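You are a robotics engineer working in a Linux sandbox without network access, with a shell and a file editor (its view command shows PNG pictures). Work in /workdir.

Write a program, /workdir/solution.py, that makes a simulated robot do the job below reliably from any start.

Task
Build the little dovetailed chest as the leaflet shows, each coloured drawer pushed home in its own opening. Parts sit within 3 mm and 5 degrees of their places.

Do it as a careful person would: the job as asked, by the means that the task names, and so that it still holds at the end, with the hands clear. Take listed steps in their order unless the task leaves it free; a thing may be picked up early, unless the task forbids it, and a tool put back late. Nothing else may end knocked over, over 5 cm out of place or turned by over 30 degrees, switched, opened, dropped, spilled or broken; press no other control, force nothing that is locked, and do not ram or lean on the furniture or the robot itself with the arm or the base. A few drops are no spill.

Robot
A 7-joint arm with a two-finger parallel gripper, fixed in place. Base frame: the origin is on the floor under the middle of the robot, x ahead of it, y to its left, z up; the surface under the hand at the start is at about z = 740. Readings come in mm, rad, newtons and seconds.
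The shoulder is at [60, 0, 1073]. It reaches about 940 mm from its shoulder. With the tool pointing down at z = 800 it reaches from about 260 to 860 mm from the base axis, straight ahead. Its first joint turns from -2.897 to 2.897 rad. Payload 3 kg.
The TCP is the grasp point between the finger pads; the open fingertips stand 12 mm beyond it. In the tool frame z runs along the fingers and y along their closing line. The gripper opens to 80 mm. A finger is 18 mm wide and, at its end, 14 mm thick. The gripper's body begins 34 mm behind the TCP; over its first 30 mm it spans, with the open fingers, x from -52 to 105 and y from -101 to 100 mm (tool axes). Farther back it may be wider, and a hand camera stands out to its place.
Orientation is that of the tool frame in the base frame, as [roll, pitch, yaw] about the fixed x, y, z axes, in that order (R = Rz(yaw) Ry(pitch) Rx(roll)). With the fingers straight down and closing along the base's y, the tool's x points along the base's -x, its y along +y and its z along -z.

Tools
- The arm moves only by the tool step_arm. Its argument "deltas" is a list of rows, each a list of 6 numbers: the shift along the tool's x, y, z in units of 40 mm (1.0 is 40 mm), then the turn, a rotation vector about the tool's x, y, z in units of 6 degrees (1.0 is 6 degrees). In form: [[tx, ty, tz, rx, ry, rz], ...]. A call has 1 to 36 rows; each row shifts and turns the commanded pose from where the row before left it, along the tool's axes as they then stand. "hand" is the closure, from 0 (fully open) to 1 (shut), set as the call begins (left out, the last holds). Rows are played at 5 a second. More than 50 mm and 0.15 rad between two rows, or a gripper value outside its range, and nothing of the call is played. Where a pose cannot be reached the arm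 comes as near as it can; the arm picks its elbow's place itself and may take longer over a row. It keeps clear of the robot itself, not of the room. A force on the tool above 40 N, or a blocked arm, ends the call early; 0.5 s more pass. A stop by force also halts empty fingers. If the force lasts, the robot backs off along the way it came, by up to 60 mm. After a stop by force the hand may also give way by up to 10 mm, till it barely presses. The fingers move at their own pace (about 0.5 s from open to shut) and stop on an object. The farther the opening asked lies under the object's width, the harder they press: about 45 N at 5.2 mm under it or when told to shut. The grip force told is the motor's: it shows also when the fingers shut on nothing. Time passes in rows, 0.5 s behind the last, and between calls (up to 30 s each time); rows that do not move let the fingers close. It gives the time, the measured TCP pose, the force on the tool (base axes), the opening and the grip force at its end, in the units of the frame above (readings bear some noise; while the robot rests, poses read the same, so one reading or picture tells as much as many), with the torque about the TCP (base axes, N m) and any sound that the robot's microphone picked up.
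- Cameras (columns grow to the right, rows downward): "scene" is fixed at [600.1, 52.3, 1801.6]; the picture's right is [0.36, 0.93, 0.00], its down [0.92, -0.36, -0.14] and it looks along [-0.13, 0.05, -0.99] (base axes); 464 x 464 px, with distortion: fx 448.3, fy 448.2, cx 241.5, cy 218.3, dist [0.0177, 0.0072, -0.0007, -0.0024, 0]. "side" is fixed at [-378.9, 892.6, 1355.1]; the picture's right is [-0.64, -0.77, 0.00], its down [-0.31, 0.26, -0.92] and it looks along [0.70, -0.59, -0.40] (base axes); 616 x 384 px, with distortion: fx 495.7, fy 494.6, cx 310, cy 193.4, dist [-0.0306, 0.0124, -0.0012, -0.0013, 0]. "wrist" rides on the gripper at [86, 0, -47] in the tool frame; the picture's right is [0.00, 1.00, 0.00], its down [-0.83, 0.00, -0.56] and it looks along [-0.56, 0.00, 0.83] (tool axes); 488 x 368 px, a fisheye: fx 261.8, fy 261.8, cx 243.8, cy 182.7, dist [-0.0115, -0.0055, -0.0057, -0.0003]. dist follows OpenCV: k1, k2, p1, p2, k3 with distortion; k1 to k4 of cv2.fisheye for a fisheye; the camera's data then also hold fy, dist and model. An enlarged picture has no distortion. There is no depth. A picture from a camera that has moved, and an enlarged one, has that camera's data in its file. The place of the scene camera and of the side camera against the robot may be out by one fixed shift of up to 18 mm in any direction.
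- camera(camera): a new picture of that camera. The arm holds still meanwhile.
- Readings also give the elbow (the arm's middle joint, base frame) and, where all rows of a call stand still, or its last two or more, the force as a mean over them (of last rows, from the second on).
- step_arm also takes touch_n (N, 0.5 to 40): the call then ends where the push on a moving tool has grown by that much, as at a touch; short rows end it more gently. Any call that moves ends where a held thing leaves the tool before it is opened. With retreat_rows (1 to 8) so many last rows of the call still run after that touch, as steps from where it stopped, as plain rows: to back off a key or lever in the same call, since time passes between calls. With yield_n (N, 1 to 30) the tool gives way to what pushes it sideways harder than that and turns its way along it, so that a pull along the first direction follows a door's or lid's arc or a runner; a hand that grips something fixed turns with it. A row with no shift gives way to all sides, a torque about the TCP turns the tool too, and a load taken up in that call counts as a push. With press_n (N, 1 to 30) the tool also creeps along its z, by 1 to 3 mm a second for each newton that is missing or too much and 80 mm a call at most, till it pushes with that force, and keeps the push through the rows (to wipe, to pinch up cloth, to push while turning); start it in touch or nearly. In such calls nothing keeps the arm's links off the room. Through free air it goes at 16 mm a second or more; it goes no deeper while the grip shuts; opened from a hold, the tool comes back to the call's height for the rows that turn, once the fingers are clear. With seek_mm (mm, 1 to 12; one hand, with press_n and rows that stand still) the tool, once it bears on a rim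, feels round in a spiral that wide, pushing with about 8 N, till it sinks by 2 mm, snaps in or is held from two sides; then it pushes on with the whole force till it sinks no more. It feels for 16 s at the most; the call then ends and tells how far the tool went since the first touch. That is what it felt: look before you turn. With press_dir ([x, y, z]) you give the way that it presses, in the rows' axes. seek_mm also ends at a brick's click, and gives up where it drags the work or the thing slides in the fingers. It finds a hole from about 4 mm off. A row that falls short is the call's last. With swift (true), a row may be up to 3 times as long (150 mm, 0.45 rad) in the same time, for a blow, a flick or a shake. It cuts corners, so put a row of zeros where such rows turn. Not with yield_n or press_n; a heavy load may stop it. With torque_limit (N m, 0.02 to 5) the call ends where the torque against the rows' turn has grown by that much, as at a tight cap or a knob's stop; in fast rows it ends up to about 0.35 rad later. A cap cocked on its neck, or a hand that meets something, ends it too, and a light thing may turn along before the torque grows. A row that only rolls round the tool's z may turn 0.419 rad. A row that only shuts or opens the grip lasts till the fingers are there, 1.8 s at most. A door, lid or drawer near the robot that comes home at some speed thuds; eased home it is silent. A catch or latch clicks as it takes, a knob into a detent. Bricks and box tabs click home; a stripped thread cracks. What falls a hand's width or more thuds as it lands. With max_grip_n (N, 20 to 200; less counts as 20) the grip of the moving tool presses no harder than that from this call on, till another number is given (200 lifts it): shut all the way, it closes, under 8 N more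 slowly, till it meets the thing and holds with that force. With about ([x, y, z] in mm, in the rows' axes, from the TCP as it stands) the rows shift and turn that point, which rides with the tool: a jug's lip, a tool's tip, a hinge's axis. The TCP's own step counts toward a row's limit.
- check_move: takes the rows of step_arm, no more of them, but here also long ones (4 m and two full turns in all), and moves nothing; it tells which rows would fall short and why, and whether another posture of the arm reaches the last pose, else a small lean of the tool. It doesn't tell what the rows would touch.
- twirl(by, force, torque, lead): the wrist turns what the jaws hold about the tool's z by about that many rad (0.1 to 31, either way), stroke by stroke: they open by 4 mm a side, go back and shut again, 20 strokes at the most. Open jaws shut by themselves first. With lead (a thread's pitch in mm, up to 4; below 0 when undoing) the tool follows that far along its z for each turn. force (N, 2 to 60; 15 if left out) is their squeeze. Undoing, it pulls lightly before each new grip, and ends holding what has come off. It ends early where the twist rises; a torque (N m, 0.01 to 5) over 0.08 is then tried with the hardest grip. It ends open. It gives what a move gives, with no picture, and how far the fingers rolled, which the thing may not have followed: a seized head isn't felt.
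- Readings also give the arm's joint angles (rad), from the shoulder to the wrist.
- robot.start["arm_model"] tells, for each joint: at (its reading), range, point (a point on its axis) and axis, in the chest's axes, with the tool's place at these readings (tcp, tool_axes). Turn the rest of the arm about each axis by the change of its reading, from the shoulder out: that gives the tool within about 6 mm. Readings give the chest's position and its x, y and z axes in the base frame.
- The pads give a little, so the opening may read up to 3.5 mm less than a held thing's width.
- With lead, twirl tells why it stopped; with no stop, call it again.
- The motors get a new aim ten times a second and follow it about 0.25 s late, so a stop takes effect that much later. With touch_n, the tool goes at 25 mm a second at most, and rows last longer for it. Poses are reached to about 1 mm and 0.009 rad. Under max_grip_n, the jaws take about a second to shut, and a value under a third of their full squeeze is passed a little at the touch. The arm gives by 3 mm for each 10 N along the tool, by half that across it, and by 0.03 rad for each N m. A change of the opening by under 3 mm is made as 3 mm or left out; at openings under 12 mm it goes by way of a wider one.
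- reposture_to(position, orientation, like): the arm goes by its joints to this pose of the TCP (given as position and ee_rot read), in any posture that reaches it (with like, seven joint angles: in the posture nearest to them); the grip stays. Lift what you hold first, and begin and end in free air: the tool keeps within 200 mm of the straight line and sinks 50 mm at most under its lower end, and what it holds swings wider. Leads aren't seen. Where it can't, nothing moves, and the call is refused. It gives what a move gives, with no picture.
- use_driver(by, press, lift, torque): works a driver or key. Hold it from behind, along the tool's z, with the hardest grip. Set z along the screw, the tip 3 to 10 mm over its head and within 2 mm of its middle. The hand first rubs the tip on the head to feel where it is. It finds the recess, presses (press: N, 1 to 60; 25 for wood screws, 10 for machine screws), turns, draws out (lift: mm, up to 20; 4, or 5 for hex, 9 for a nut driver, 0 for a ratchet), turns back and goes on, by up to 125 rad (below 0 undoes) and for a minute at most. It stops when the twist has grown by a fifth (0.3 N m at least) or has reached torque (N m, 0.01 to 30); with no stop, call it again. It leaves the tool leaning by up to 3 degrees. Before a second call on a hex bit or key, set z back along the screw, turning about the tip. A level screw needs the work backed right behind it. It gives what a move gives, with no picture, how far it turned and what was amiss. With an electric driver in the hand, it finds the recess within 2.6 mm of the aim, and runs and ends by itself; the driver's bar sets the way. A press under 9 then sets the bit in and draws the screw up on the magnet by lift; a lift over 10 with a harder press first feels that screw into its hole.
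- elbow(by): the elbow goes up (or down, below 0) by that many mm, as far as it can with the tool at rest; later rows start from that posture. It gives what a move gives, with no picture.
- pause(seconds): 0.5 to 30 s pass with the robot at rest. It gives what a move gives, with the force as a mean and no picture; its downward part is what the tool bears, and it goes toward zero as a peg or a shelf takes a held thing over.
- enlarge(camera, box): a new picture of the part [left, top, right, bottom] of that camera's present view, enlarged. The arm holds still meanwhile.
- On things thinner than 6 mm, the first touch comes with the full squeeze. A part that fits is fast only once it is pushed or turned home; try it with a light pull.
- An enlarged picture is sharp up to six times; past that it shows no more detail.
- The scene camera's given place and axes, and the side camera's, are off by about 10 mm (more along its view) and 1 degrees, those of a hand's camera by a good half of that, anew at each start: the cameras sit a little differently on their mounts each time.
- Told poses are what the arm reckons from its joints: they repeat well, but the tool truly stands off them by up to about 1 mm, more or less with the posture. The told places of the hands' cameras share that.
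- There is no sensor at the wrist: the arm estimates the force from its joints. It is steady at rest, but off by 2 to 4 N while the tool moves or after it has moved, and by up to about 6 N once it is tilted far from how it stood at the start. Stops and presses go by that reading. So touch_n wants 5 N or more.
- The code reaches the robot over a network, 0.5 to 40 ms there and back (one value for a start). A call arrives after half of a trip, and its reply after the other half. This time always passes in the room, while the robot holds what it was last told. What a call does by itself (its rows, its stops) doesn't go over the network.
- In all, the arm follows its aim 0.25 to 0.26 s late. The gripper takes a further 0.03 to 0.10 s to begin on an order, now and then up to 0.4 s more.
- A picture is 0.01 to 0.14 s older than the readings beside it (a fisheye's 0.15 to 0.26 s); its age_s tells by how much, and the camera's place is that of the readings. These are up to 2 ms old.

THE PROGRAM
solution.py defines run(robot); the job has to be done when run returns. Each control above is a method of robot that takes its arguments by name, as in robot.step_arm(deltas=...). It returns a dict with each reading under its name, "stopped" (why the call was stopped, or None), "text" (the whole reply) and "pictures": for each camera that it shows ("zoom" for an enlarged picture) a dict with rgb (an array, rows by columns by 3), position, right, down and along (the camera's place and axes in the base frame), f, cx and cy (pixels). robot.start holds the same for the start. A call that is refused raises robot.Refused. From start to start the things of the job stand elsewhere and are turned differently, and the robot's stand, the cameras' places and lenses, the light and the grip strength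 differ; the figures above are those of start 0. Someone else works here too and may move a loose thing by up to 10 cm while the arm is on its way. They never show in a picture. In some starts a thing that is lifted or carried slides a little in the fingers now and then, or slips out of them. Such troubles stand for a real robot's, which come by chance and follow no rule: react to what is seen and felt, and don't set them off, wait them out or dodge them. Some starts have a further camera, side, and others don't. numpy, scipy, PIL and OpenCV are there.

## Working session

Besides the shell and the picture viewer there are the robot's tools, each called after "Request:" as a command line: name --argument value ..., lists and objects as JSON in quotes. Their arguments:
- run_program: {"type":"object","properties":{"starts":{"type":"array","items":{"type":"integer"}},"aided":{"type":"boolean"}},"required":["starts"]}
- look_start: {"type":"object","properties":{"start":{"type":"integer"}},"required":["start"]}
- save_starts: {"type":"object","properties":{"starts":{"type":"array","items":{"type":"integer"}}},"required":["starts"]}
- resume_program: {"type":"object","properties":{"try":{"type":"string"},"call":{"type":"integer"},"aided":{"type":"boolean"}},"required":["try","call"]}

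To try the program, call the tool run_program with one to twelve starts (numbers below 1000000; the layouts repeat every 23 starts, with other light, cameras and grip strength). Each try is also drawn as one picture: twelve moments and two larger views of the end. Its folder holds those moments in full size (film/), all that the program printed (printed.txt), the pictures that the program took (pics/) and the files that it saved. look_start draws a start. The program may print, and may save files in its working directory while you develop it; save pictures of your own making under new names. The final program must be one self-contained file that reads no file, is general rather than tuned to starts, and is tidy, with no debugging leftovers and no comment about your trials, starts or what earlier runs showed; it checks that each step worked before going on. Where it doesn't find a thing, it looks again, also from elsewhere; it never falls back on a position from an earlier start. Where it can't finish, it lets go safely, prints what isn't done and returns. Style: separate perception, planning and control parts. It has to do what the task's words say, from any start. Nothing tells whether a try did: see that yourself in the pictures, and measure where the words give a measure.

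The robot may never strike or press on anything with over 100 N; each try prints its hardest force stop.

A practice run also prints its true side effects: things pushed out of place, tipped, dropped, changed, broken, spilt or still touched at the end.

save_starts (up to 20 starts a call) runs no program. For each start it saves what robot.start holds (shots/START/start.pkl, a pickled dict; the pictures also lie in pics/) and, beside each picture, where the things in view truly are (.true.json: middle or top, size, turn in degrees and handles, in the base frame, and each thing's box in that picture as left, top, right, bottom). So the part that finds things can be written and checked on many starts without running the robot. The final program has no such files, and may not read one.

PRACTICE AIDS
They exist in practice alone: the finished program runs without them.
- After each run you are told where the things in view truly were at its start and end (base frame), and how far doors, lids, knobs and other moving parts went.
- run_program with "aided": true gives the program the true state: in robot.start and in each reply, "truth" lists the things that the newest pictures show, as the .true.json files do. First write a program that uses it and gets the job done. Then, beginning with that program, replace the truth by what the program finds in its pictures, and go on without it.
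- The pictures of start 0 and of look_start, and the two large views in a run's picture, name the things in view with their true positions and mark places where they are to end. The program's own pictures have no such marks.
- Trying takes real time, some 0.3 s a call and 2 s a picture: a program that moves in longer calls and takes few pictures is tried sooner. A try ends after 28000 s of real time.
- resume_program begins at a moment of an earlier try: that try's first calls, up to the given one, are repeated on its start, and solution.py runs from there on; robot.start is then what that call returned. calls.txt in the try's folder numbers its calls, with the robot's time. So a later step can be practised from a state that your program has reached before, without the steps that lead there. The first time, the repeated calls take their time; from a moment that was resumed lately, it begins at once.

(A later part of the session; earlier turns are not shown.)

```bash
cd /workdir && cat src/c_views.py src/d_search.py src/e_eye.py
```

```text
# ======================================================================================
# Perception: pictures, and the fit of models to their edges
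# ======================================================================================

class Node:
    """A pose that pictures may correct, held to `prior` within `spread` (mm, degrees)."""

    def __init__(self, local, spread=(1e3,) * 6, parent=None):
        self.parent = parent
        self.expect(local, spread)

    def expect(self, local, spread):
        self.local = self.prior = local
        self.spread = np.r_[spread[:3], np.radians(spread[3:])]

    @property
    def pose(self):
        return self.local if self.parent is None else self.parent.pose @ self.local


class Body(Node):
    """A thing on the bench, a part of the chest (a child of the base) or a held part."""

    def __init__(self, name, shape, pose):
        super().__init__(pose)
        self.name, self.shape, self.held = name, shape, False


class View:
    """An enlarged (so undistorted) picture of the hand's camera."""

    TOOL_SPREAD = (0.3, 0.3, 0.3, 0.06, 0.06, 0.06)

    def __init__(self, picture, tool, gap, mount):
        self.tool, self.mount = Node(tool, self.TOOL_SPREAD), mount
        self.fingers = Volume([*finger_solids(gap, 0.5), block(-22, 22, -103, 103, -115, -33)])
        self.focal, self.centre = picture["f"], np.array([picture["cx"], picture["cy"]])
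        self.image = cv2.GaussianBlur(picture["rgb"].astype(np.float32), (0, 0), 0.7)
        self.size = np.array(self.image.shape[1::-1])

    @property
    def camera(self):
        return self.tool.local @ self.mount.local

    def told(self, pose):
        """A tool pose as the arm would report it near the place of this view."""
        return self.tool.prior @ inv(self.tool.local) @ pose

    def pose_of(self, body):
        return self.tool.local @ body.pose if body.held else body.pose

    def pixels(self, points):
        """Pixels of points given in the camera's frame."""
        return points[..., :2] / np.maximum(points[..., 2:], 1.0) * self.focal + self.centre

    def shows(self, points, others=()):
        """Which points (in the base frame) lie in the picture with nothing before them."""
        eye = self.camera[:3, 3]
        pixels = self.pixels(moved(inv(self.camera), points))
        shown = ((pixels > 3) & (pixels < self.size - 4)).all(1)
        covers = [(self.fingers, self.tool.local, -1.0)]
        covers += [(other.shape, self.pose_of(other), 0.0) for other in others]
        for volume, pose, shrink in covers:
            back = inv(pose)
            shown[shown] = ~volume.hides(moved(back, points[shown]), moved(back, eye), shrink)
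        return shown

    def lines(self, shape, pose, chosen):
        """Edge points in the camera's frame, their pixels and their directions in the picture."""
        relative = inv(self.camera) @ pose
        points = moved(relative, shape.edge_marks[chosen])
        pixels = self.pixels(points)
        ahead = self.pixels(points + 0.1 * shape.edge_directions[chosen] @ relative[:3, :3].T)
        return points, pixels, unit(ahead - pixels)

    def open_edges(self, shape, pose):
        """The edge points that the shape itself does not hide, nor show end on."""
        eye = moved(inv(pose), self.camera[:3, 3])
        slant = abs((unit(shape.edge_points - eye) * shape.edge_directions).sum(1))
        return np.flatnonzero((slant < 0.96) & ~shape.hides(shape.edge_points, eye, 0.1))

    def nearest_edges(self, pixels, along, span, pitch):
        """Distance along the normal to the likeliest edge, its strength, and the normal."""
        normals = along[:, ::-1] * [-1, 1]
        steps = np.arange(-span - 1, span + 1.01, 0.5)
        across = pixels[:, None] + normals[:, None] * steps[:, None]
        profile = 0
        for part in (-0.4, -0.2, 0, 0.2, 0.4):
            at = (across + (part * pitch[:, None] * along)[:, None]).astype(np.float32)
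            profile += cv2.remap(self.image, at, None, cv2.INTER_CUBIC,
                                 borderMode=cv2.BORDER_REPLICATE) / 5
        slope = np.linalg.norm(profile[:, 2:] - profile[:, :-2], axis=2)
        contrast = slope / (profile[:, 1:-1].mean(2) + 60)
        before, middle, after = slope[:, :-2], slope[:, 1:-1], slope[:, 2:]
        steps, contrast = steps[2:-2], contrast[:, 1:-1]
        merit = np.minimum(contrast, 0.1) * np.exp(-(steps / span) ** 2)
        merit *= (middle >= before) & (middle > after)
        best = np.arange(len(pixels)), merit.argmax(1)
        bend = np.minimum(before[best] - 2 * middle[best] + after[best], -1e-6)
        offsets = steps[best[1]] + np.clip(0.25 * (before[best] - after[best]) / bend, -0.5, 0.5)
        strength = np.clip((contrast[best] - 0.012) / 0.05, 0, 1) * (merit[best] > 0)
        return offsets, strength, normals


def fit_edges(views, bodies, others=(), spans=(6, 4, 3, 2, 2), also=()):
    """Move the bodies (and the nodes `also`) till their edges lie on those in the views.

    `spans` are the distances in pixels within which edges are looked for, round by round.
    """
    grips = [body.parent for body in bodies if body.held]
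    nodes = [*bodies, *grips, *also, *{id(view.tool): view.tool for view in views}.values()]
    column = {id(node): 6 * k for k, node in enumerate(nodes)}
    shown = {}
    for turn, span in enumerate(spans):
        stiffness = np.concatenate([node.spread for node in nodes]) ** -2.0
        normal = np.diag(stiffness)
        pull = -stiffness * np.concatenate([twist(inv(n.prior) @ n.local) for n in nodes])
        for view, body in itertools.product(views, bodies):
            pose, key = view.pose_of(body), (id(view), id(body))
            if turn % 3 == 0:
                chosen = view.open_edges(body.shape, pose)
                rest = [other for other in (*bodies, *others) if other is not body]
                shown[key] = chosen[view.shows(moved(pose, body.shape.edge_points[chosen]), rest)]
            if len(shown[key]) < 5:
                continue
            points, pixels, along = view.lines(body.shape, pose, shown[key])
            scale = view.focal / points[:, 2]
            offsets, strength, normals = view.nearest_edges(pixels, along, span,
                                                            np.clip(1.5 * scale, 3, 12))
            noise = np.hypot(0.25 * span, 0.1 * scale)
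            weight = strength * body.shape.edge_weight[shown[key]] / (6 * noise ** 2)
            weight /= (1 + (offsets / (1.5 * noise)) ** 2) ** 2
            slope = np.c_[normals, -(normals * points[:, :2]).sum(1) / points[:, 2]] * scale[:, None]
            chain = [(body, pose, 1), (view.mount, view.camera, -1)]
            if not body.held:
                chain.append((view.tool, view.tool.local, -1))
            if body.parent is not None:
                chain.append((body.parent, pose @ inv(body.local), 1))
            jacobian = np.zeros((len(points), len(pull)))
            for node, node_pose, sign in chain:
                if id(node) in column:
                    into = inv(node_pose) @ view.camera
                    push, at = slope @ into[:3, :3].T, column[id(node)]
                    jacobian[:, at:at + 6] = sign * np.c_[push, np.cross(moved(into, points), push)]
            normal += jacobian.T @ (jacobian * weight[:, None])
            pull += jacobian.T @ (offsets * weight)
        damping = np.tile([0.02] * 3 + [50.0] * 3, len(nodes))
        for node, step in zip(nodes, np.linalg.solve(normal + np.diag(damping), pull).reshape(-1, 6)):
            node.local = node.local @ untwist(step)


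# ======================================================================================
# Perception: searching pictures for a shape
# ======================================================================================

# Warmth, redness (both against the bench's wood) and log brightness: means, then spreads.
COLOURS = {
    "bench": ((0.0, 0.0, 5.05), (0.05, 0.018, 0.35)),
    LIGHT: ((-0.11, 0.04, 5.1), (0.09, 0.035, 0.4)),
    "shade": ((0.0, 0.07, 4.6), (0.08, 0.025, 0.3)),
    DARK: ((0.03, 0.15, 4.4), (0.11, 0.04, 0.45)),
    GREY: ((-0.53, 0.0, 4.9), (0.08, 0.03, 0.35)),
    PAPER: ((-0.40, 0.02, 5.4), (0.12, 0.03, 0.15)),
    "red": ((0.35, 0.63, 4.6), (0.25, 0.18, 0.5)),
    "yellow": ((0.40, -0.30, 4.9), (0.35, 0.10, 0.5)),
    "blue": ((-0.88, 0.04, 4.7), (0.17, 0.06, 0.5)),
    "green": ((-0.37, -0.44, 4.7), (0.15, 0.12, 0.5)),
}


def tones(image):
    red, green, blue = np.moveaxis(np.log(image + 8), -1, 0)
    return np.stack([red - blue, red - green - 0.74 * (green - blue), (red + green + blue) / 3], -1)


def bench_tint(views):
    """Warmth and redness of the bench, the warmest large area in the views."""
    found = np.vstack([tones(view.image[::4, ::4]).reshape(-1, 3)[:, :2] for view in views])
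    yellowness = found[:, 0] - found[:, 1]
    tint = np.median(found[yellowness > np.percentile(yellowness, 70)], 0)
    for _ in range(5):
        tint = np.median(found[np.linalg.norm((found - tint) * [1, 2], axis=1) < 0.08], 0)
    return np.r_[tint, 0].astype(np.float32)


@lru_cache(maxsize=4000)
def outlook(shape, eye, most):
    """What of the shape is seen from `eye`: its edges, the air past their ends, and its faces."""
    eye = np.array(eye)
    slant = abs((unit(shape.edge_points - eye) * shape.edge_directions).sum(1))
    edges = np.flatnonzero((slant < 0.95) & (shape.edge_weight > 0.3)
                           & ~shape.hides(shape.edge_points, eye, 0.1))
    onward = np.vstack([shape.edge_directions[edges], -shape.edge_directions[edges]])
    past = np.tile(shape.edge_points[edges], (2, 1)) + 18 * onward
    free = np.flatnonzero((shape.distance(past) > 8) & ~shape.hides(past, eye))
    edges, free = spaced(edges, most), spaced(free, most // 4)
    facing = (unit(eye - shape.face_points) * shape.face_normals).sum(1) > 0.2
    facing &= ~shape.hides(shape.face_points, eye, 0.1)
    faces = {m: shape.face_points[spaced(np.flatnonzero(facing & (shape.face_material == m)), most // 4)]
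             for m in set(shape.face_material[facing]) - {ROUND}}
    return [(shape.edge_marks[edges], shape.edge_directions[edges]), (past[free], onward[free])], faces


class Clues:
    """Maps of a view's edges and colours, from fine to coarse."""

    def __init__(self, view, tint):
        self.view = view
        across, down = (cv2.Sobel(view.image, -1, *d, scale=1 / 8) for d in ((1, 0), (0, 1)))
        # Doubling the gradient's angle makes both polarities of an edge count alike.
        field = np.dstack([(across ** 2 - down ** 2).sum(2), 2 * (across * down).sum(2)])
        contrast = np.sqrt(np.linalg.norm(field, axis=2)) / (view.image.mean(2) + 60)
        self.field = unit(field) * np.clip((contrast - 0.012) / 0.035, 0, 1)[..., None]
        seen = tones(view.image) - tint
        odds = {name: (1 + (((seen - mean) / spread) ** 2).sum(2) / 10) ** -6.5 / np.prod(spread) ** 0.5
                for name, (mean, spread) in COLOURS.items()}
        total = sum(odds.values()) + 0.1
        self.colours = {name: (chance / total).astype(np.float32) for name, chance in odds.items()}
        self.colours[LIGHT] += self.colours["shade"]
        self.colours[DARK] += 0.4 * self.colours["shade"]
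        self.cover(())

    def cover(self, bodies):
        """Leave out what the fingers and these bodies fill."""
        view = self.view
        self.open = np.ones(view.image.shape[:2], np.float32)
        volumes = [(view.fingers, view.tool.local)] + [(b.shape, view.pose_of(b)) for b in bodies]
        for volume, pose in volumes:
            for solid in volume.solids:
                points = moved(inv(view.camera) @ pose, solid.wire(20))
                pixels = view.pixels(points[points[:, 2] > 10]).astype(np.int32)
                if len(pixels):
                    cv2.fillConvexPoly(self.open, cv2.convexHull(pixels), 0)
        self.open = cv2.erode(self.open, np.ones((3, 3), np.uint8))
        self.levels = {}

    def level(self, key, level):
        if (key, level) not in self.levels:
            if level:
                maps = cv2.pyrDown(self.level(key, level - 1))
                if key == "edges":
                    maps[..., :2] /= np.maximum(np.linalg.norm(maps[..., :2], axis=2), 0.6)[..., None]
            else:
                maps = self.field if key == "edges" else self.colours[key]
                maps = np.dstack([maps, np.ones_like(self.open)]) * self.open[..., None]
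            self.levels[key, level] = maps.astype(np.float32)
        return self.levels[key, level]

    def sample(self, key, level, u, v):
        return cv2.remap(self.level(key, level), u / 2 ** level, v / 2 ** level, cv2.INTER_LINEAR)

    def tally(self, body, poses, tolerance, most):
        """For each pose: matched and seen shares of the edges, of the air past them, of each material."""
        view = self.view
        relative = (inv(view.camera) @ poses)[:, :3].astype(np.float32)
        lens = np.array([[view.focal, 0, view.centre[0]], [0, view.focal, view.centre[1]], [0, 0, 1]])
        matrices = lens.astype(np.float32) @ relative
        materials = sorted(set(body.shape.face_material) - {ROUND})
        sums = np.zeros((len(poses), 2 + len(materials), 2))
        depth = np.maximum(relative[:, 2, 3], 1)
        outside = abs(view.pixels(relative[:, :, 3]) - view.size / 2) - view.size / 2
        near = np.flatnonzero(outside.max(1) < 0.7 * body.shape.radius * view.focal / depth)
        if not len(near):
            return sums
        distance = np.median(np.maximum(depth[near], 60))
        level = int(np.clip(np.round(np.log2(tolerance * view.focal / distance / 1.4)), 0, 5))
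        cell = 0.25 * 1.3 ** np.round(np.log(distance) / np.log(1.3))
        eyes = -np.einsum("nij,ni->nj", relative[near, :, :3], relative[near, :, 3])
        cells = np.round(eyes / cell).astype(int)
        codes = cells @ [1, 1000, 1000000]
        for code in np.unique(codes):
            group = near[codes == code]
            eye = tuple(cells[np.argmax(codes == code)] * cell)
            lines, faces = outlook(body.shape, eye, most)
            for row, (points, directions) in enumerate(lines):
                if len(points):
                    u, v = self._project(matrices[group], points)
                    du, dv = np.subtract(self._project(matrices[group], points + directions), (u, v))
                    found = self.sample("edges", level, u, v)
                    match = found[..., 0] * (dv * dv - du * du) - 2 * found[..., 1] * du * dv
                    match /= du * du + dv * dv + 1e-6
                    sums[group, row] = np.c_[match.mean(1), found[..., 2].mean(1)]
            for material, points in faces.items():
                key = body.name if material == PAINT else material
                found = self.sample(key, level, *self._project(matrices[group], points))
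                sums[group, 2 + materials.index(material)] = found.mean(1)
        return sums

    @staticmethod
    def _project(matrices, points):
        homogeneous = np.c_[points, np.ones(len(points))].astype(np.float32).T
        u, v, w = (matrices[:, row] @ homogeneous for row in range(3))
        w = np.maximum(w, 1)
        return u / w, v / w


def likeness(body, poses, clues, tolerance, most=160):
    """How well the body would match the pictures at each pose, from 0 to about 1."""
    sums = 0
    for clue in clues:
        placed = clue.view.tool.local @ poses if body.held else poses
        sums = sums + np.concatenate([clue.tally(body, placed[k:k + 100000], tolerance, most)
                                      for k in range(0, len(poses), 100000)])
    shares = np.maximum(sums[..., 0], 0) / (sums[..., 1] + 0.15)
    edges = np.maximum(shares[:, 0] - 0.6 * shares[:, 1], 0)
    return edges * (shares[:, 2:] + 0.1).prod(1) ** (0.7 / (shares.shape[1] - 2))


def jittered(poses, spread, count, random):
    """`count` poses round each given one (itself the first), spread in the parent's axes."""
    noise = random.normal(size=(len(poses), count, 6)) * np.r_[spread[:3], np.radians(spread[3:])]
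    noise[:, 0] = 0
    turns = Rotation.from_rotvec(noise[..., 3:].reshape(-1, 3)).as_matrix()
    result = np.repeat(poses, count, axis=0)
    result[:, :3, :3] = turns @ result[:, :3, :3]
    result[:, :3, 3] += noise[..., :3].reshape(-1, 3)
    return result


def distinct(poses, scores, shape, count, apart):
    """The best poses, no two of them nearer than `apart` at every corner."""
    order = np.argsort(-scores)[:40 * count]
    probes = np.c_[np.diag(shape.high), np.ones(3)].T
    marks = (poses[order] @ probes)[:, :3]
    alive, chosen = np.ones(len(order), bool), []
    while alive.any() and len(chosen) < count:
        best = np.argmax(alive)
        chosen.append(order[best])
        for symmetry in shape.symmetries:
            twin = (poses[order[best]] @ symmetry @ probes)[:3]
            alive &= np.linalg.norm(marks - twin, axis=1).max(1) > apart
    return poses[chosen], scores[chosen]


def climb(body, seeds, clues, tolerance, freedom, rounds=5):
    """Improve the seeds by ever smaller random steps; gives the best few and their likeness."""
    random = np.random.default_rng(0)
    reach = np.r_[1, 1, 1, [np.degrees(1 / body.shape.radius)] * 3] * freedom
    for _ in range(rounds):
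        count = int(np.clip(2400 // len(seeds), 40, 400))
        poses = jittered(seeds, 0.6 * tolerance * reach, count, random).reshape(-1, count, 4, 4)
        scores = likeness(body, poses.reshape(-1, 4, 4), clues, tolerance).reshape(-1, count)
        poses = poses[np.arange(len(poses)), scores.argmax(1)]
        seeds, scores = distinct(poses, scores.max(1), body.shape, max(4, len(seeds) // 2), tolerance)
        tolerance *= 0.72
    return seeds, scores


def sweep(body, clues, centre, reach, stances):
    """Search the bench within `reach` of `centre` for the body in one of these stances."""
    shape = body.shape
    step = max(6.0, shape.radius / 14)
    axis = np.arange(-reach, reach + 1, step)
    spots = np.stack(np.meshgrid(axis, axis), -1).reshape(-1, 2)
    spots = spots[np.linalg.norm(spots, axis=1) <= reach] + centre[:2]
    key = body.name if body.name in DRAWERS else min(set(shape.face_material), key=lambda m: m != DARK)
    poses = []
    for stance in stances:
        height = TABLE + BOARD_THICKNESS * (body.name in PARTS) * 0.7 - moved(stance, shape.corners)[:, 2].min()
        places = np.c_[spots, np.full(len(spots), height)]
        places = places[colour_near(clues, key, places, 0.8 * shape.radius)]
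        halved = any(np.allclose(rz(180) @ stance, stance @ s, atol=1e-6) for s in shape.symmetries)
        for yaw in np.arange(0, 180 if halved else 360, np.degrees(1.5 * step / shape.radius)):
            turned = np.repeat([rz(yaw) @ stance], len(places), axis=0).astype(np.float32)
            turned[:, :3, 3] = places
            poses.append(turned)
    poses = np.concatenate(poses)
    if not len(poses):
        return poses, np.zeros(0)
    seeds, _ = distinct(poses, likeness(body, poses, clues, step, 56), shape, 60, 2 * step)
    tilt = 1.5 if shape in (DRAWER, SHELF) else 0.4 * (body.name in PARTS)
    return climb(body, seeds.astype(float), clues, step, np.array([1, 1, 0.5 * (tilt > 0), tilt, tilt, 1]))


def colour_near(clues, key, places, radius):
    """Which places have a patch of this colour within `radius`, in some view."""
    near = np.zeros(len(places), bool)
    for clue in clues:
        points = moved(inv(clue.view.camera), places)
        width = int(np.clip(radius * clue.view.focal / np.median(points[:, 2]) / 2, 1, 100))
        patches = cv2.dilate(clue.level(key, 1)[..., 0], np.ones((2 * width + 1,) * 2, np.uint8))
        u, v = np.round(clue.view.pixels(points) / 2).astype(int).T
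        inside = (u >= 0) & (v >= 0) & (u < patches.shape[1]) & (v < patches.shape[0])
        near[inside] |= patches[v[inside], u[inside]] > 0.45
    return near


# ======================================================================================
# Perception: the hand's camera, and what is known of the bench
# ======================================================================================

ON_BENCH = (30, 30, 1.0, 0.3, 0.3, 20)
LOOSE = (10, 10, 6, 12, 12, 12)
SEATED = (0.4, 0.3, 0.15, 0.4, 0.4, 0.4)
UNSURE = (3, 3, 3, 3, 3, 3)
RIGID = (0.02,) * 6


class World:
    """The latest known pose of everything on the bench."""

    def __init__(self):
        self.bodies, self.racks = {}, []

    def __getitem__(self, name):
        return self.bodies[name]

    @property
    def chest(self):
        """The base and all that sits in it."""
        base = self["base"]
        return [base] + [body for body in self.bodies.values() if body.parent is base]

    @property
    def load(self):
        """The part in the fingers, if any."""
        return next((body for body in self.bodies.values() if body.held), None)

    def others(self, *bodies):
        """All that stands on the bench besides these bodies."""
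        return [b for b in (*self.bodies.values(), *self.racks) if b not in bodies and not b.held]

    def set_loose(self, body, pose):
        body.parent, body.held = None, False
        body.expect(pose, LOOSE if body.name in PARTS and body.name != "base" else ON_BENCH)

    def set_held(self, body, in_tool):
        body.parent, body.held = Node(np.eye(4), (1.0, 0.3, 1.0, 0.4, 1.0, 0.4)), True
        body.expect(in_tool, RIGID)

    def set_seated(self, body):
        body.parent, body.held = self["base"], False
        body.expect(PARTS[body.name][1], SEATED)

    def add_rack(self, body):
        """Note the low rails that hold a thin part upright on its board."""
        width = np.where(body.shape.high[:2] < 7, body.shape.high[:2] + 6, body.shape.high[:2])
        rails = Volume([block(-width[0], width[0], -width[1], width[1], 0, BOARD_THICKNESS)])
        pose = levelled(body.pose)
        pose = shift(*pose[:2, 3], TABLE + BOARD_THICKNESS) @ rz(heading(pose[:, 0]))
        self.racks.append(Body("rack", rails, pose))


class Eye:
    """Takes enlarged pictures with the hand's camera."""

    def __init__(self, robot, arm):
        self.robot, self.arm, self.tint = robot, arm, None
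        lens = robot.start["pictures"]["wrist"]
        self.focal, self.centre = lens["f"], np.array([lens["cx"], lens["cy"]])
        self.size = np.array(lens["rgb"].shape[1::-1])
        camera = frame(lens["position"])
        axes = np.array([lens["right"], lens["down"], lens["along"]]).T
        camera[:3, :3] = Rotation.from_matrix(axes).as_matrix()
        self.mount = Node(inv(arm.pose) @ camera, (5, 5, 5, 0.7, 0.7, 0.7))

    def look(self, points, margin=8.0):
        """A view that holds these points, with `margin` mm round them."""
        seen = moved(inv(self.arm.pose @ self.mount.local), points)
        depth = np.maximum(seen[:, 2:], 30)
        low = np.clip((seen[:, :2] - margin) / depth, -1.1, 1.0).min(0)
        high = np.clip((seen[:, :2] + margin) / depth, -1.0, 1.1).max(0)
        return self.window((low + high) / 2, max((high - low).max() / 2, 0.16))

    def window(self, middle, half):
        """A view of a square of directions, given as tangents from the camera's axis."""
        corners = middle + half * np.array([[-1, -1], [1, -1], [-1, 1], [1, 1]])
        radii = np.linalg.norm(corners, axis=1, keepdims=True) + 1e-9
        u, v = (self.centre + self.focal * corners * np.arctan(radii) / radii).T
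        box = np.array([[max(u[0], u[2]), max(v[0], v[1])], [min(u[1], u[3]), min(v[2], v[3])]])
        box = np.clip(box, [[0, 0], [60, 60]], [self.size - 60, self.size])
        self.arm.steady()
        reply = self.robot.enlarge(camera="wrist", box=[int(round(x)) for x in box.ravel()])
        return View(reply["pictures"]["zoom"], self.arm.pose, round(self.arm.gap), self.mount)

    def clues(self, views, covered=()):
        clues = [Clues(view, self.tint) for view in views]
        for clue in clues:
            clue.cover(covered)
        return clues


def edge_matches(body, views, others=()):
    """The amount of the body's visible edges that the views bear out, and the whole amount."""
    matched = total = 0.0
    for view in views:
        pose, shape = view.pose_of(body), body.shape
        chosen = view.open_edges(shape, pose)
        rest = [other for other in others if other is not body]
        chosen = chosen[view.shows(moved(pose, shape.edge_points[chosen]), rest)]
        if len(chosen):
            points, pixels, along = view.lines(shape, pose, chosen)
            scale = view.focal / points[:, 2]
            offsets, strength, _ = view.nearest_edges(pixels, along, 3, np.clip(1.5 * scale, 3, 12))
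            close = np.exp(-(offsets / np.hypot(1.0, 0.25 * scale)) ** 2)
            matched += (shape.edge_weight[chosen] * np.sqrt(strength) * close).sum()
            total += shape.edge_weight[chosen].sum()
    return matched, total


def support(body, views, others=()):
    """The share of the body's visible edges that the views bear out."""
    matched, total = edge_matches(body, views, others)
    return matched / (total + 10)


def best_fit(body, poses, views, others, world, spans=(6, 4, 3, 2, 2)):
    """Fit a loose body from each of the poses and keep the best; gives its lead over the next."""
    results = []
    for pose in poses:
        world.set_loose(body, pose)
        for view in views:
            view.tool.local = view.tool.prior
        fit_edges(views, [body], others, spans)
        matched, total = edge_matches(body, views, others)
        results.append((matched - 0.35 * total, body.local, [view.tool.local for view in views]))
    results.sort(key=lambda result: -result[0])
    world.set_loose(body, results[0][1])
    for view, tool in zip(views, results[0][2]):
        view.tool.local = tool
    return results[0][0] - results[min(1, len(results) - 1)][0]


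def tell_apart(body, views, others, world):
    """Choose among the body's lookalike poses; gives the lead of the best."""
    lead = np.inf
    for _ in range(2 if len(body.shape.lookalikes) > 1 else 0):
        poses = [body.pose @ turn for turn in body.shape.lookalikes]
        lead = best_fit(body, poses, views, others, world, (4, 3, 2))
    return lead


def nearer_than(body, view, others):
    """The other parts that may stand between the camera and the body."""
    eye = view.camera[:3, 3]
    limit = np.linalg.norm(view.pose_of(body)[:3, 3] - eye)
    return [other for other in others if other.name in PARTS and other.name != "base"
            and np.linalg.norm(view.pose_of(other)[:3, 3] - eye) < limit]


def guesses_near(body, views, eye, others, tolerance):
    """The body's expected pose and those near it at which it best matches the views."""
    clues = [eye.clues([view], nearer_than(body, view, others))[0] for view in views]
    freedom = np.array([1, 1, 0.3, 0.1, 0.1, 1] if body.name == "base" else [1, 1, 0.5, 1, 1, 1])
    seeds = jittered(body.pose[None], tolerance * freedom, 12, np.random.default_rng(1))
    return [body.pose, *climb(body, seeds, clues, tolerance, freedom, 6)[0][:3]]


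def calibrate(eye, world, views):
    """Find how the camera sits on the hand from views of the base from several sides."""
    base = world["base"]
    guess, found = base.pose, []
    for view in views:
        world.set_loose(base, guess)
        base.expect(guesses_near(base, [view], eye, (), 9)[1], LOOSE)
        fit_edges([view], [base], (), (8, 6, 4, 3, 2, 2))
        log("calib view", support(base, [view]), base.pose[:3, 3])  #dev
        if support(base, [view]) > 0.4:
            found.append((view, base.pose))
    world.set_loose(base, on_bench(BASE, guess))
    if len(found) < 3:
        return False
    for view, pose in found:
        view.tool.local = base.pose @ inv(pose) @ view.tool.local
    views = [view for view, _ in found]
    fit_edges(views, [base], (), (3,) * 6, [eye.mount])
    lead = tell_apart(base, views, (), world)
    world.set_loose(base, on_bench(BASE, base.pose))
    fit_edges(views, [base], (), (3, 2, 2, 2), [eye.mount])
    log("calibrated", support(base, views), lead, six(inv(eye.mount.prior) @ eye.mount.local), six(base.pose))  #dev
    return support(base, views) > 0.5


def on_bench(shape, pose):
    """The pose levelled and set down on the bench's top."""
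    pose = levelled(pose)
    return shift(0, 0, TABLE - moved(pose, shape.corners)[:, 2].min()) @ pose
```

```bash
cd /workdir && cat src/g_kinematics.py src/h_planning.py
```

```text
# ======================================================================================
# Planning: the arm's reach
# ======================================================================================

def tool_down(yaw=0.0, lean=0.0):
    """Tool orientation with the camera looking along `yaw`, the fingers leaning that way."""
    return rz(yaw) @ ry(-lean) @ ry(180)


class Kinematics:
    """The arm's joints, from the model that the robot gives at the start."""

    def __init__(self, start):
        model, origin = start["arm_model"], np.array(start["chest position"], float)
        self.home = np.array(model["at"], float)
        self.low, self.high = np.array(model["range"], float).T
        self.points = np.array(model["point"], float) + origin
        self.axes = unit(np.array(model["axis"], float))
        self.home_tool = frame(np.array(model["tcp"], float) + origin)
        self.home_tool[:3, :3] = Rotation.from_matrix(np.array(model["tool_axes"]).T).as_matrix()
        self.shoulder = self.points[0]

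    def chain(self, joints):
        """Tool pose, and each joint's place and axis."""
        pose, points, axes = np.eye(4), [], []
        for point, axis, angle in zip(self.points, self.axes, joints - self.home):
            points.append(pose[:3, :3] @ point + pose[:3, 3])
            axes.append(pose[:3, :3] @ axis)
            turn = frame(rotvec=axis * angle)
            turn[:3, 3] = point - turn[:3, :3] @ point
            pose = pose @ turn
        return pose @ self.home_tool, np.array(points), np.array(axes)

    def bearing(self, position):
        return heading(position[:2] - self.shoulder[:2])

    def follow(self, joints, goal, steps=40):
        """Joints near the given ones that put the tool at `goal`, or None."""
        joints = np.array(joints, float)
        for _ in range(steps):
            tool, points, axes = self.chain(joints)
            turn = cv2.Rodrigues(goal[:3, :3] @ tool[:3, :3].T)[0].ravel()
            error = np.r_[(goal[:3, 3] - tool[:3, 3]) / 300, turn]
            size = np.linalg.norm(error)
            if size < 1.5e-3:
                return joints
            jacobian = np.c_[np.cross(axes, tool[:3, 3] - points) / 300, axes].T
            damped = jacobian @ jacobian.T + 2e-4 * np.eye(6)
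            joints = joints + jacobian.T @ np.linalg.solve(damped, error * min(1, 0.3 / size))
        return None

    def posture(self, goal):
        """Joints for `goal` with the elbow up, or None where they come near their limits."""
        bearing = self.bearing(goal[:3, 3])
        seed = np.array([np.radians(bearing), 0.2, 0.0, 2.3, 0.0, 0.64, 0.0])
        along = goal[:3, 2]
        lean = np.cross(along, -UP)
        upright = frame(rotvec=unit(lean) * np.arccos(np.clip(-along[2], -1, 1))) @ goal
        yaw = wrapped(heading(-upright[:3, 0]) - bearing - 45) + 45
        seed[6] = -np.radians(yaw)
        joints = self.follow(seed, goal)
        return joints if joints is not None and self.margin(joints) > 0 else None

    def margin(self, joints):
        """How far (rad) the joints are from the limits that are kept."""
        spare = np.array([0.15, 0.15, 0.15, 0.45, 0.15, 0.1, 0.12])
        return min((joints - self.low - spare).min(), (self.high - 0.08 - joints).min())


# ======================================================================================
# Planning: room, grasps and ways
# ======================================================================================

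FAR = 40.0


def distance_between(first, first_pose, second, second_pose):
    """The gap between two volumes (never too large, FAR at the most)."""
    least = FAR
    if np.linalg.norm(first_pose[:3, 3] - second_pose[:3, 3]) < first.radius + second.radius + FAR:
        relative = inv(second_pose) @ first_pose
        for one, other, pose in ((first, second, relative), (second, first, inv(relative))):
            points = moved(pose, one.wire)
            points = points[((points > other.low - least) & (points < other.high + least)).all(1)]
            if len(points):
                least = min(least, other.distance(points).min())
    return least


def room_for(volume, pose, obstacles):
    """The gap between a volume and the nearest obstacle."""
    return min([FAR] + [distance_between(volume, pose, body.shape, body.pose) for body in obstacles])


def lowest(volume, pose):
    return moved(pose, volume.corners)[:, 2].min()


def hand_room(tool, gap, obstacles):
    hand = hand_volume(round(gap))
    return min(room_for(hand, tool, obstacles), lowest(hand, tool) - TABLE)


@dataclass(frozen=True, eq=False)
class Grasp:
    tool: np.ndarray      # in the part's frame
    width: float
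    cost: float

    @property
    def opening(self):
        return min(self.width + 14, 80)


def _grasps(shape, width, closing, points, leans):
    """Grasps from above at these points, closing along x or y, for all the shape's symmetries."""
    grasps = []
    for point, lean, flip in itertools.product(points, leans, (0, 180)):
        tool = shift(*point[:3]) @ tool_down(90 if closing == "x" else 0, lean) @ rz(flip)
        grasp = Grasp(tool, width, point[3] + abs(lean) / 10)
        if distance_between(hand_volume(grasp.opening), tool, shape, np.eye(4)) > 1.8:
            grasps.append(grasp)
    return grasps


@lru_cache(maxsize=None)
def grasps_of(shape):
    """All ways to hold the shape, the best first."""
    fan = (0, 10, -10, 20, -20, 30, -30)
    if shape is SIDE:
        points = [(0, 0, 26, 0), (0, 0, 32, 1.5), *((0, y, 28, 2) for y in (-20, 20)),
                  *((0, y, 28, 3) for y in (-35, 35))]
        grasps = _grasps(shape, 12, "x", points, fan)
        grasps += [Grasp(rx(180) @ g.tool @ rz(180), g.width, g.cost) for g in grasps]
    elif shape is BACK:
        grasps = _grasps(shape, 6, "y", [(0, 0, 26, 0), (-25, 0, 26, 2), (25, 0, 26, 2)], fan)
    elif shape is DIVIDER:
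        points = [(0, -37, 12, 0), (0, -33, 12, 0.2), (0, -41, 11, 1.2)]
        grasps = [g for g in _grasps(shape, 6, "x", points, (37, 42, 50, 58)) if g.tool[1, 0] > 0]
        grasps += _grasps(shape, 6, "x", [(0, 0, 8, 0)], fan)
    elif shape is SHELF:
        grasps = _grasps(shape, 6, "x", [(0, 0, 8, 0), (0, -20, 8, 2)], fan[:5])
    elif shape is TOP:
        grasps = _grasps(shape, 14, "y", [(0, 0, 9.5, 0), (0, 0, 12, 0.5)], fan[:5])
    else:
        grasps = [Grasp(g.tool, g.width, abs(tilt_of(g.tool) - 18) / 10)
                  for g in _grasps(shape, 56, "x", [(0, -23, 11, 0)], (18, 24, 12, 6))]
        grasps += _grasps(shape, 56, "x", [(0, 0, 8, 1)], fan[:5])
        grasps += _grasps(shape, 4, "y", [(0, 46, 11, 3)], fan)
    grasps = [Grasp(s @ g.tool, g.width, g.cost) for g in grasps for s in shape.symmetries]
    return sorted(grasps, key=lambda grasp: grasp.cost)


@dataclass(frozen=True)
class Joint:
    """How a part goes into the chest: along `way` (in the base's frame) by `depth`.

    `tips` are the ends of its leading edge, from the middle of the seated part.
    """
    way: tuple
    depth: float
    tips: tuple

    def out(self, distance):
        """The shift that takes a seated part this far back out."""
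        return frame(-distance * np.array(self.way, float))


DOWN, INWARD = (0, 0, -1), (0, 1, 0)
JOINTS = {
    SIDE: Joint(DOWN, 11.7, ((0, -22, -51.7), (0, 22, -51.7))),
    BACK: Joint(DOWN, 80.0, ((-62, 0, -39.8), (62, 0, -39.8))),
    DIVIDER: Joint(DOWN, 4.6, ((0, -35, -20.6), (0, 35, -20.6))),
    SHELF: Joint(INWARD, 81.8, ((-62, 40.9, -18.3), (62, 40.9, -18.3))),
    TOP: Joint(DOWN, 11.7, ((-66, 0, -17.5), (66, 0, -17.5))),
    DRAWER: Joint(INWARD, 82.0, ((-28, 48, -18), (28, 48, 18))),
}
# The parts to the left and to the right between which a part goes.
NEIGHBOURS = {
    "back": ("left side", "right side"), "shelf": ("left side", "right side"),
    "top": ("left side", "right side"), "red": ("left side", "divider"),
    "yellow": ("divider", "right side"), "blue": ("left side", "shelf"), "green": ("shelf", "right side"),
}
STANDOFF = 25.0
BACKOFF = 45.0
STAGING_COST = 2.5


def seat_of(name, world):
    """A part's place in the base's frame, allowing for the play of its neighbours."""
    shape, seat = PARTS[name]
    if name not in NEIGHBOURS:
        return seat
    joint = JOINTS[shape]
    mouths = moved(joint.out(joint.depth), seat[:3, 3] + joint.tips)
    left, right = (moved(world[other].local @ inv(PARTS[other][1]), mouth) - mouth
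                   for other, mouth in zip(NEIGHBOURS[name], mouths))
    x, y, _ = (left + right) / 2
    if joint.way == INWARD:
        return shift(x) @ seat
    turn = np.degrees((right - left)[1] / (mouths[1] - mouths[0])[0])
    return shift(x, y) @ about(seat[:3, 3], rz(turn)) @ seat


def backed(tool, distance=BACKOFF):
    return tool @ shift(0, 0, -distance)


def lifted(tool, height):
    return shift(0, 0, height) @ tool


def is_free(tools, gap, obstacles, margin):
    return all(hand_room(tool, gap, obstacles) > margin for tool in tools)


def parts_before(name):
    """The chest as it stands, at the origin, when this part is due."""
    names = list(PARTS)[:max(3, list(PARTS).index(name))]
    return [Body(other, *PARTS[other]) for other in names if other != name]


def clears_chest(name, tool, gap, margin):
    hand = hand_volume(round(gap))
    return room_for(hand, tool, parts_before(name)) > margin and lowest(hand, tool) > BASE.low[2] + 5


@lru_cache(maxsize=None)
def release_gap(name, grasp):
    """How far from home the part is let go to keep the hand off the chest; None if that fails."""
    shape, seat = PARTS[name]
    joint, tool = JOINTS[shape], seat @ grasp.tool
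    if tool[2, 2] > -0.45 or (joint.way == INWARD and tool[1, 0] > 0):
        return None
    for short in np.arange(20, 47, 2.0) if shape is DRAWER else [0.0]:
        tools = [joint.out(d) @ tool for d in np.linspace(short, joint.depth, 4)]
        tools += [backed(tools[0], d) for d in (20, BACKOFF)]
        if all(clears_chest(name, t, grasp.opening, 3.5 if short else 2.0) for t in tools):
            return short
    return None


@lru_cache(maxsize=None)
def pushes_of(name):
    """Tool poses, in the base's frame, with the shut fingers on the knob of a drawer that is home."""
    knob = frame(moved(PARTS[name][1], (0, -48, 2)))
    tools = [knob @ tool_down(90, lean) @ shift(9, 0, -12) for lean in (20, 15, 26, 33)]
    return [tool for tool in tools if clears_chest(name, shift(0, 3, 0) @ tool, 0, 2.0)]


class Planner:
    """Chooses grasps, the chest's place, places to look from, and ways through the air."""

    def __init__(self, kinematics, world):
        self.arm, self.world = kinematics, world

    def reaches(self, poses, spare=0.0):
        """Whether the arm can go through these poses in one posture."""
        joints = self.arm.posture(poses[0])
        for pose in poses[1:]:
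            if joints is None or self.arm.margin(joints) <= spare:
                return False
            joints = self.arm.follow(joints, pose)
        return joints is not None and self.arm.margin(joints) > spare

    def run_length(self, tools, gap, obstacles):
        """Through how many of these poses the hand can go in one stroke."""
        joints = self.arm.posture(tools[0])
        for count, tool in enumerate(tools):
            joints = None if joints is None else self.arm.follow(joints, tool)
            if joints is None or self.arm.margin(joints) <= 0 or hand_room(tool, gap, obstacles) < 6:
                return count
        return len(tools)

    def can_pick(self, body, grasp, obstacles, spare=0.0):
        tool = body.pose @ grasp.tool
        poses = [tool, backed(tool, 20), backed(tool), lifted(tool, 30)]
        return (tool[2, 2] < -0.45 and is_free(poses, grasp.opening, obstacles, 2.5 + spare / 2)
                and self.reaches(poses, spare / 100))

    def can_insert(self, name, grasp, base, obstacles, spare=0.0):
        shape, seat = PARTS[name]
        joint, short = JOINTS[shape], release_gap(name, grasp)
        if short is None:
            return False
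        parts = [base @ joint.out(d) @ seat for d in np.linspace(joint.depth + STANDOFF, short, 3)]
        poses = [part @ grasp.tool for part in parts]
        poses.append(backed(poses[-1]))
        return (all(room_for(shape, part, obstacles) > 3 + spare for part in parts)
                and is_free(poses, grasp.opening, obstacles, 4 + spare) and self.reaches(poses, spare / 100))

    def push_for(self, name, base, obstacles, spare=0.0):
        """A pose from `pushes_of` with which the arm can push the drawer in, or None."""
        for tool in pushes_of(name):
            poses = [base @ shift(0, -d, 0) @ tool for d in (0, 35, 70)]
            poses.append(lifted(poses[-1], 30))
            if is_free(poses, 0, obstacles, 4 + spare) and self.reaches(poses, spare / 100):
                return tool
        return None

    def grasp_for(self, body, joints):
        """The best grasp that serves both to pick the body up and to put it in its place."""
        world, found = self.world, []
        base, obstacles = world["base"].pose, world.others(body, *world.chest)
        for grasp in grasps_of(body.shape):
            if found and grasp.cost > found[0][1].cost + 0.3:
                break
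            if self.can_pick(body, grasp, world.others(body)) and self.can_insert(body.name, grasp, base, obstacles):
                tools = body.pose @ grasp.tool, base @ PARTS[body.name][1] @ grasp.tool
                rolls = [joints, *(self.arm.posture(tool) for tool in tools)]
                found.append((abs(np.diff([r[6] for r in rolls if r is not None])).sum(), grasp))
        return min(found, key=lambda entry: entry[0])[1] if found else None

    def sliding_way(self, site):
        """Poses through which the chest can slide and turn to `site`, or None."""
        start, obstacles = self.world["base"].pose, self.world.others(*self.world.chest)
        need = min(8.0, room_for(BASE, start, obstacles) - 0.5)
        step = site[:3, 3] - start[:3, 3]
        turn = wrapped(heading(site[:, 0]) - heading(start[:, 0]))
        slides = np.linspace(0, 1, 2 + int(np.linalg.norm(step) / 10))
        for angle, when in itertools.product((turn, turn - 360 * np.sign(turn)), (1.0, 0.5, 0.0)):
            turns = np.linspace(0, angle, 2 + int(abs(angle) / 6))
            stages = ([(s, 0) for s in slides if s < when] + [(when, t) for t in turns]
                      + [(s, angle) for s in slides if s > when])
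            way = [frame(s * step) @ start @ rz(t) for s, t in stages]
            if all(room_for(BASE, pose, obstacles) > need for pose in way):
                return way
        return None

    def on_known_bench(self):
        """A test of whether points lie among the things that stand on the bench."""
        known = [o for o in self.world.others() if o.name in FIXTURES or o.name == "base"]
        sides = ConvexHull(np.vstack([moved(o.pose, o.shape.corners)[:, :2] for o in known])).equations
        return lambda points: (points[:, :2] @ sides[:, :2].T + sides[:, 2]).max() < 25

    def staging_for(self, body):
        """A grasp, and a pose to set the body down in, from which it can then be fitted."""
        world, shape = self.world, body.shape
        base, others, is_on_bench = world["base"].pose, world.others(body), self.on_known_bench()
        beside = world.others(body, *world.chest)
        boards = [o for o in others if o.name.endswith("board")]
        firsts = [g for g in grasps_of(shape) if self.can_pick(body, g, others)][:8]
        wanted = [g for g in grasps_of(shape) if self.can_insert(body.name, g, base, beside)][:2]
        middle = moved(base, (0, -170, 0))
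        steps = np.arange(-300, 301, 30.0)
        for x, y in sorted(itertools.product(steps, steps), key=lambda step: np.hypot(*step)):
            for turn in (0, 30, -30, 60, -60, 90, -90, 135, -135, 180) if firsts and wanted else ():
                pose = rz(turn) @ base @ PARTS[body.name][1]
                pose[:3, 3] = middle + (x, y, 0)
                pose = on_bench(shape, pose)
                under = [b for b in boards if b.shape.distance(moved(inv(b.pose), moved(pose, shape.corners) * [1, 1, 0] + b.pose[2, 3] * UP)).max() < 0]
                pose = lifted(pose, BOARD_THICKNESS * len(under))
                if (not is_on_bench(moved(pose, shape.corners))
                        or room_for(shape, pose, [o for o in others if o not in under]) < 12):
                    continue
                staged = Body(body.name, shape, pose)
                if any(self.can_pick(staged, g, others, 10.0) for g in wanted):
                    for grasp in firsts:
                        if self.can_pick(staged, grasp, others, 6.0):
                            return grasp, pose
        return None, None

    def sites(self):
        """Free poses for the chest near the present one, with the cost of getting there."""
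        world, is_on_bench = self.world, self.on_known_bench()
        base, obstacles = world["base"].pose, world.others(*world.chest)
        steps = np.arange(-120, 121, 30.0)
        moves = [(np.hypot(x, y) / 40 + abs(turn) / 150, x, y, turn)
                 for x, y, turn in itertools.product(steps, steps, np.arange(-165, 181, 15))]
        for cost, x, y, turn in sorted(moves):
            site = shift(x, y) @ base @ rz(turn)
            if cost == 0 or (is_on_bench(moved(site, BASE.corners)) and room_for(BASE, site, obstacles) > 12):
                yield cost, site

    def way_to_site(self, names):
        """The chest's way to a near pose at which these parts can be fitted in turn, or None."""
        world, needs = self.world, []
        for count, name in enumerate(names, 1):
            obstacles = [o for o in world.others(*world.chest) if o.name not in names[:count]]
            grasps = grasps_of(world[name].shape)
            picks = list(itertools.islice((g for g in grasps if self.can_pick(world[name], g, obstacles)), 16))
            needs.append((name, [g for g in grasps if release_gap(name, g) is not None][:6], picks, obstacles))

        def extra_cost(site, name, inserts, picks, obstacles):
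            if name in DRAWERS and self.push_for(name, site, obstacles, 6.0) is None:
                return np.inf
            chest = [Body(part.name, part.shape, site @ part.pose) for part in parts_before(name)]
            pose, direct, staged = world[name].pose, [g for g in picks if release_gap(name, g) is not None], False
            for grasp in direct + picks:
                if is_free([pose @ grasp.tool, backed(pose @ grasp.tool)], grasp.opening, chest, 10):
                    staged = True
                    if grasp not in direct:
                        break
                    if self.can_insert(name, grasp, site, obstacles, 6.0):
                        return min(grasp.cost - direct[0].cost, STAGING_COST)
            if staged and any(self.can_insert(name, g, site, obstacles, 6.0) for g in inserts):
                return STAGING_COST * bool(direct)
            return np.inf

        best, way = np.inf, None
        for cost, site in self.sites():
            if cost > best - 0.5:
                break
            for need in needs:
                cost += extra_cost(site, *need)
                if cost >= best:
                    needs.insert(0, needs.pop([n is need for n in needs].index(True)))
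                    break
            else:
                found = [] if np.allclose(site, world["base"].pose) else self.sliding_way(site)
                if found is not None:
                    best, way = cost, found
        return way

    def viewpoint(self, target, yaws, distance, mount, gap=80.0, leans=(0, 15, -15, 30)):
        """A free tool pose from which the camera looks at `target` along one of the yaws."""
        obstacles = self.world.others()
        for farther, yaw, lean in itertools.product((0, 50), yaws, leans):
            tool = tool_down(yaw, lean)
            camera = tool @ mount
            tool[:3, 3] = target - (distance + farther) * camera[:3, 2] - camera[:3, 3]
            if hand_room(tool, gap, obstacles) > 25 and self.arm.posture(tool) is not None:
                return tool
        return None

    def route(self, start, joints, goal, gap):
        """Tool poses that lead from `start` to `goal` without touching anything, or None."""
        obstacles, load = self.world.others(), self.world.load

        def room(tool):
            carried = FAR if load is None else room_for(load.shape, tool @ load.pose, obstacles)
            return min(hand_room(tool, gap, obstacles), carried)

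        def hang(tool):
            bottom = lowest(hand_volume(round(gap)), tool)
            return tool[2, 3] - min(bottom, lowest(load.shape, tool @ load.pose) if load else bottom)

        distance, angle = gap_between(start, goal)
        ceiling = max(moved(o.pose, o.shape.corners)[:, 2].max() for o in obstacles
                      if o.name != "leaflet") + 25 if len(obstacles) > 3 else TABLE + 150
        floors = [ceiling, ceiling + 50, ceiling + 110, ceiling + 170]
        if distance < 130 and angle < 70:
            floors.insert(0, 0)
        ends = np.array([start[:3, 3], goal[:3, 3]])
        slack = np.array([room(start), room(goal)]) - 2.0
        for floor in floors:
            height = floor + max(hang(start), hang(goal))
            up, first = self._raised(start, height, lambda pose: self.arm.follow(joints, pose))
            over, last = self._raised(goal, height, self.arm.posture)
            if first is None or last is None:
                continue
            count = 1 + int(max(abs(last - first).max() / 0.14, gap_between(up, over)[0] / 42))
            swing = [self.arm.chain(first + (last - first) * k / count)[0] for k in range(1, count)]
            way = [up, *swing, over, goal]
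            checks = [blend(a, b, part) for a, b in zip([start] + way, way) for part in (0.5, 1.0)]
            needs = [min(20, (slack + 0.2 * np.linalg.norm(ends - pose[:3, 3], axis=1)).min())
                     for pose in checks]
            if all(room(pose) > need for pose, need in zip(checks, needs)):
                return way
        return None

    @staticmethod
    def _raised(pose, height, solve):
        """The pose lifted towards `height` as far as the arm reaches, with its joints."""
        for part in (1.0, 0.6, 0.3, 0.0):
            higher = lifted(pose, part * max(0.0, height - pose[2, 3]))
            joints = solve(higher)
            if joints is not None:
                break
        return higher, joints
```

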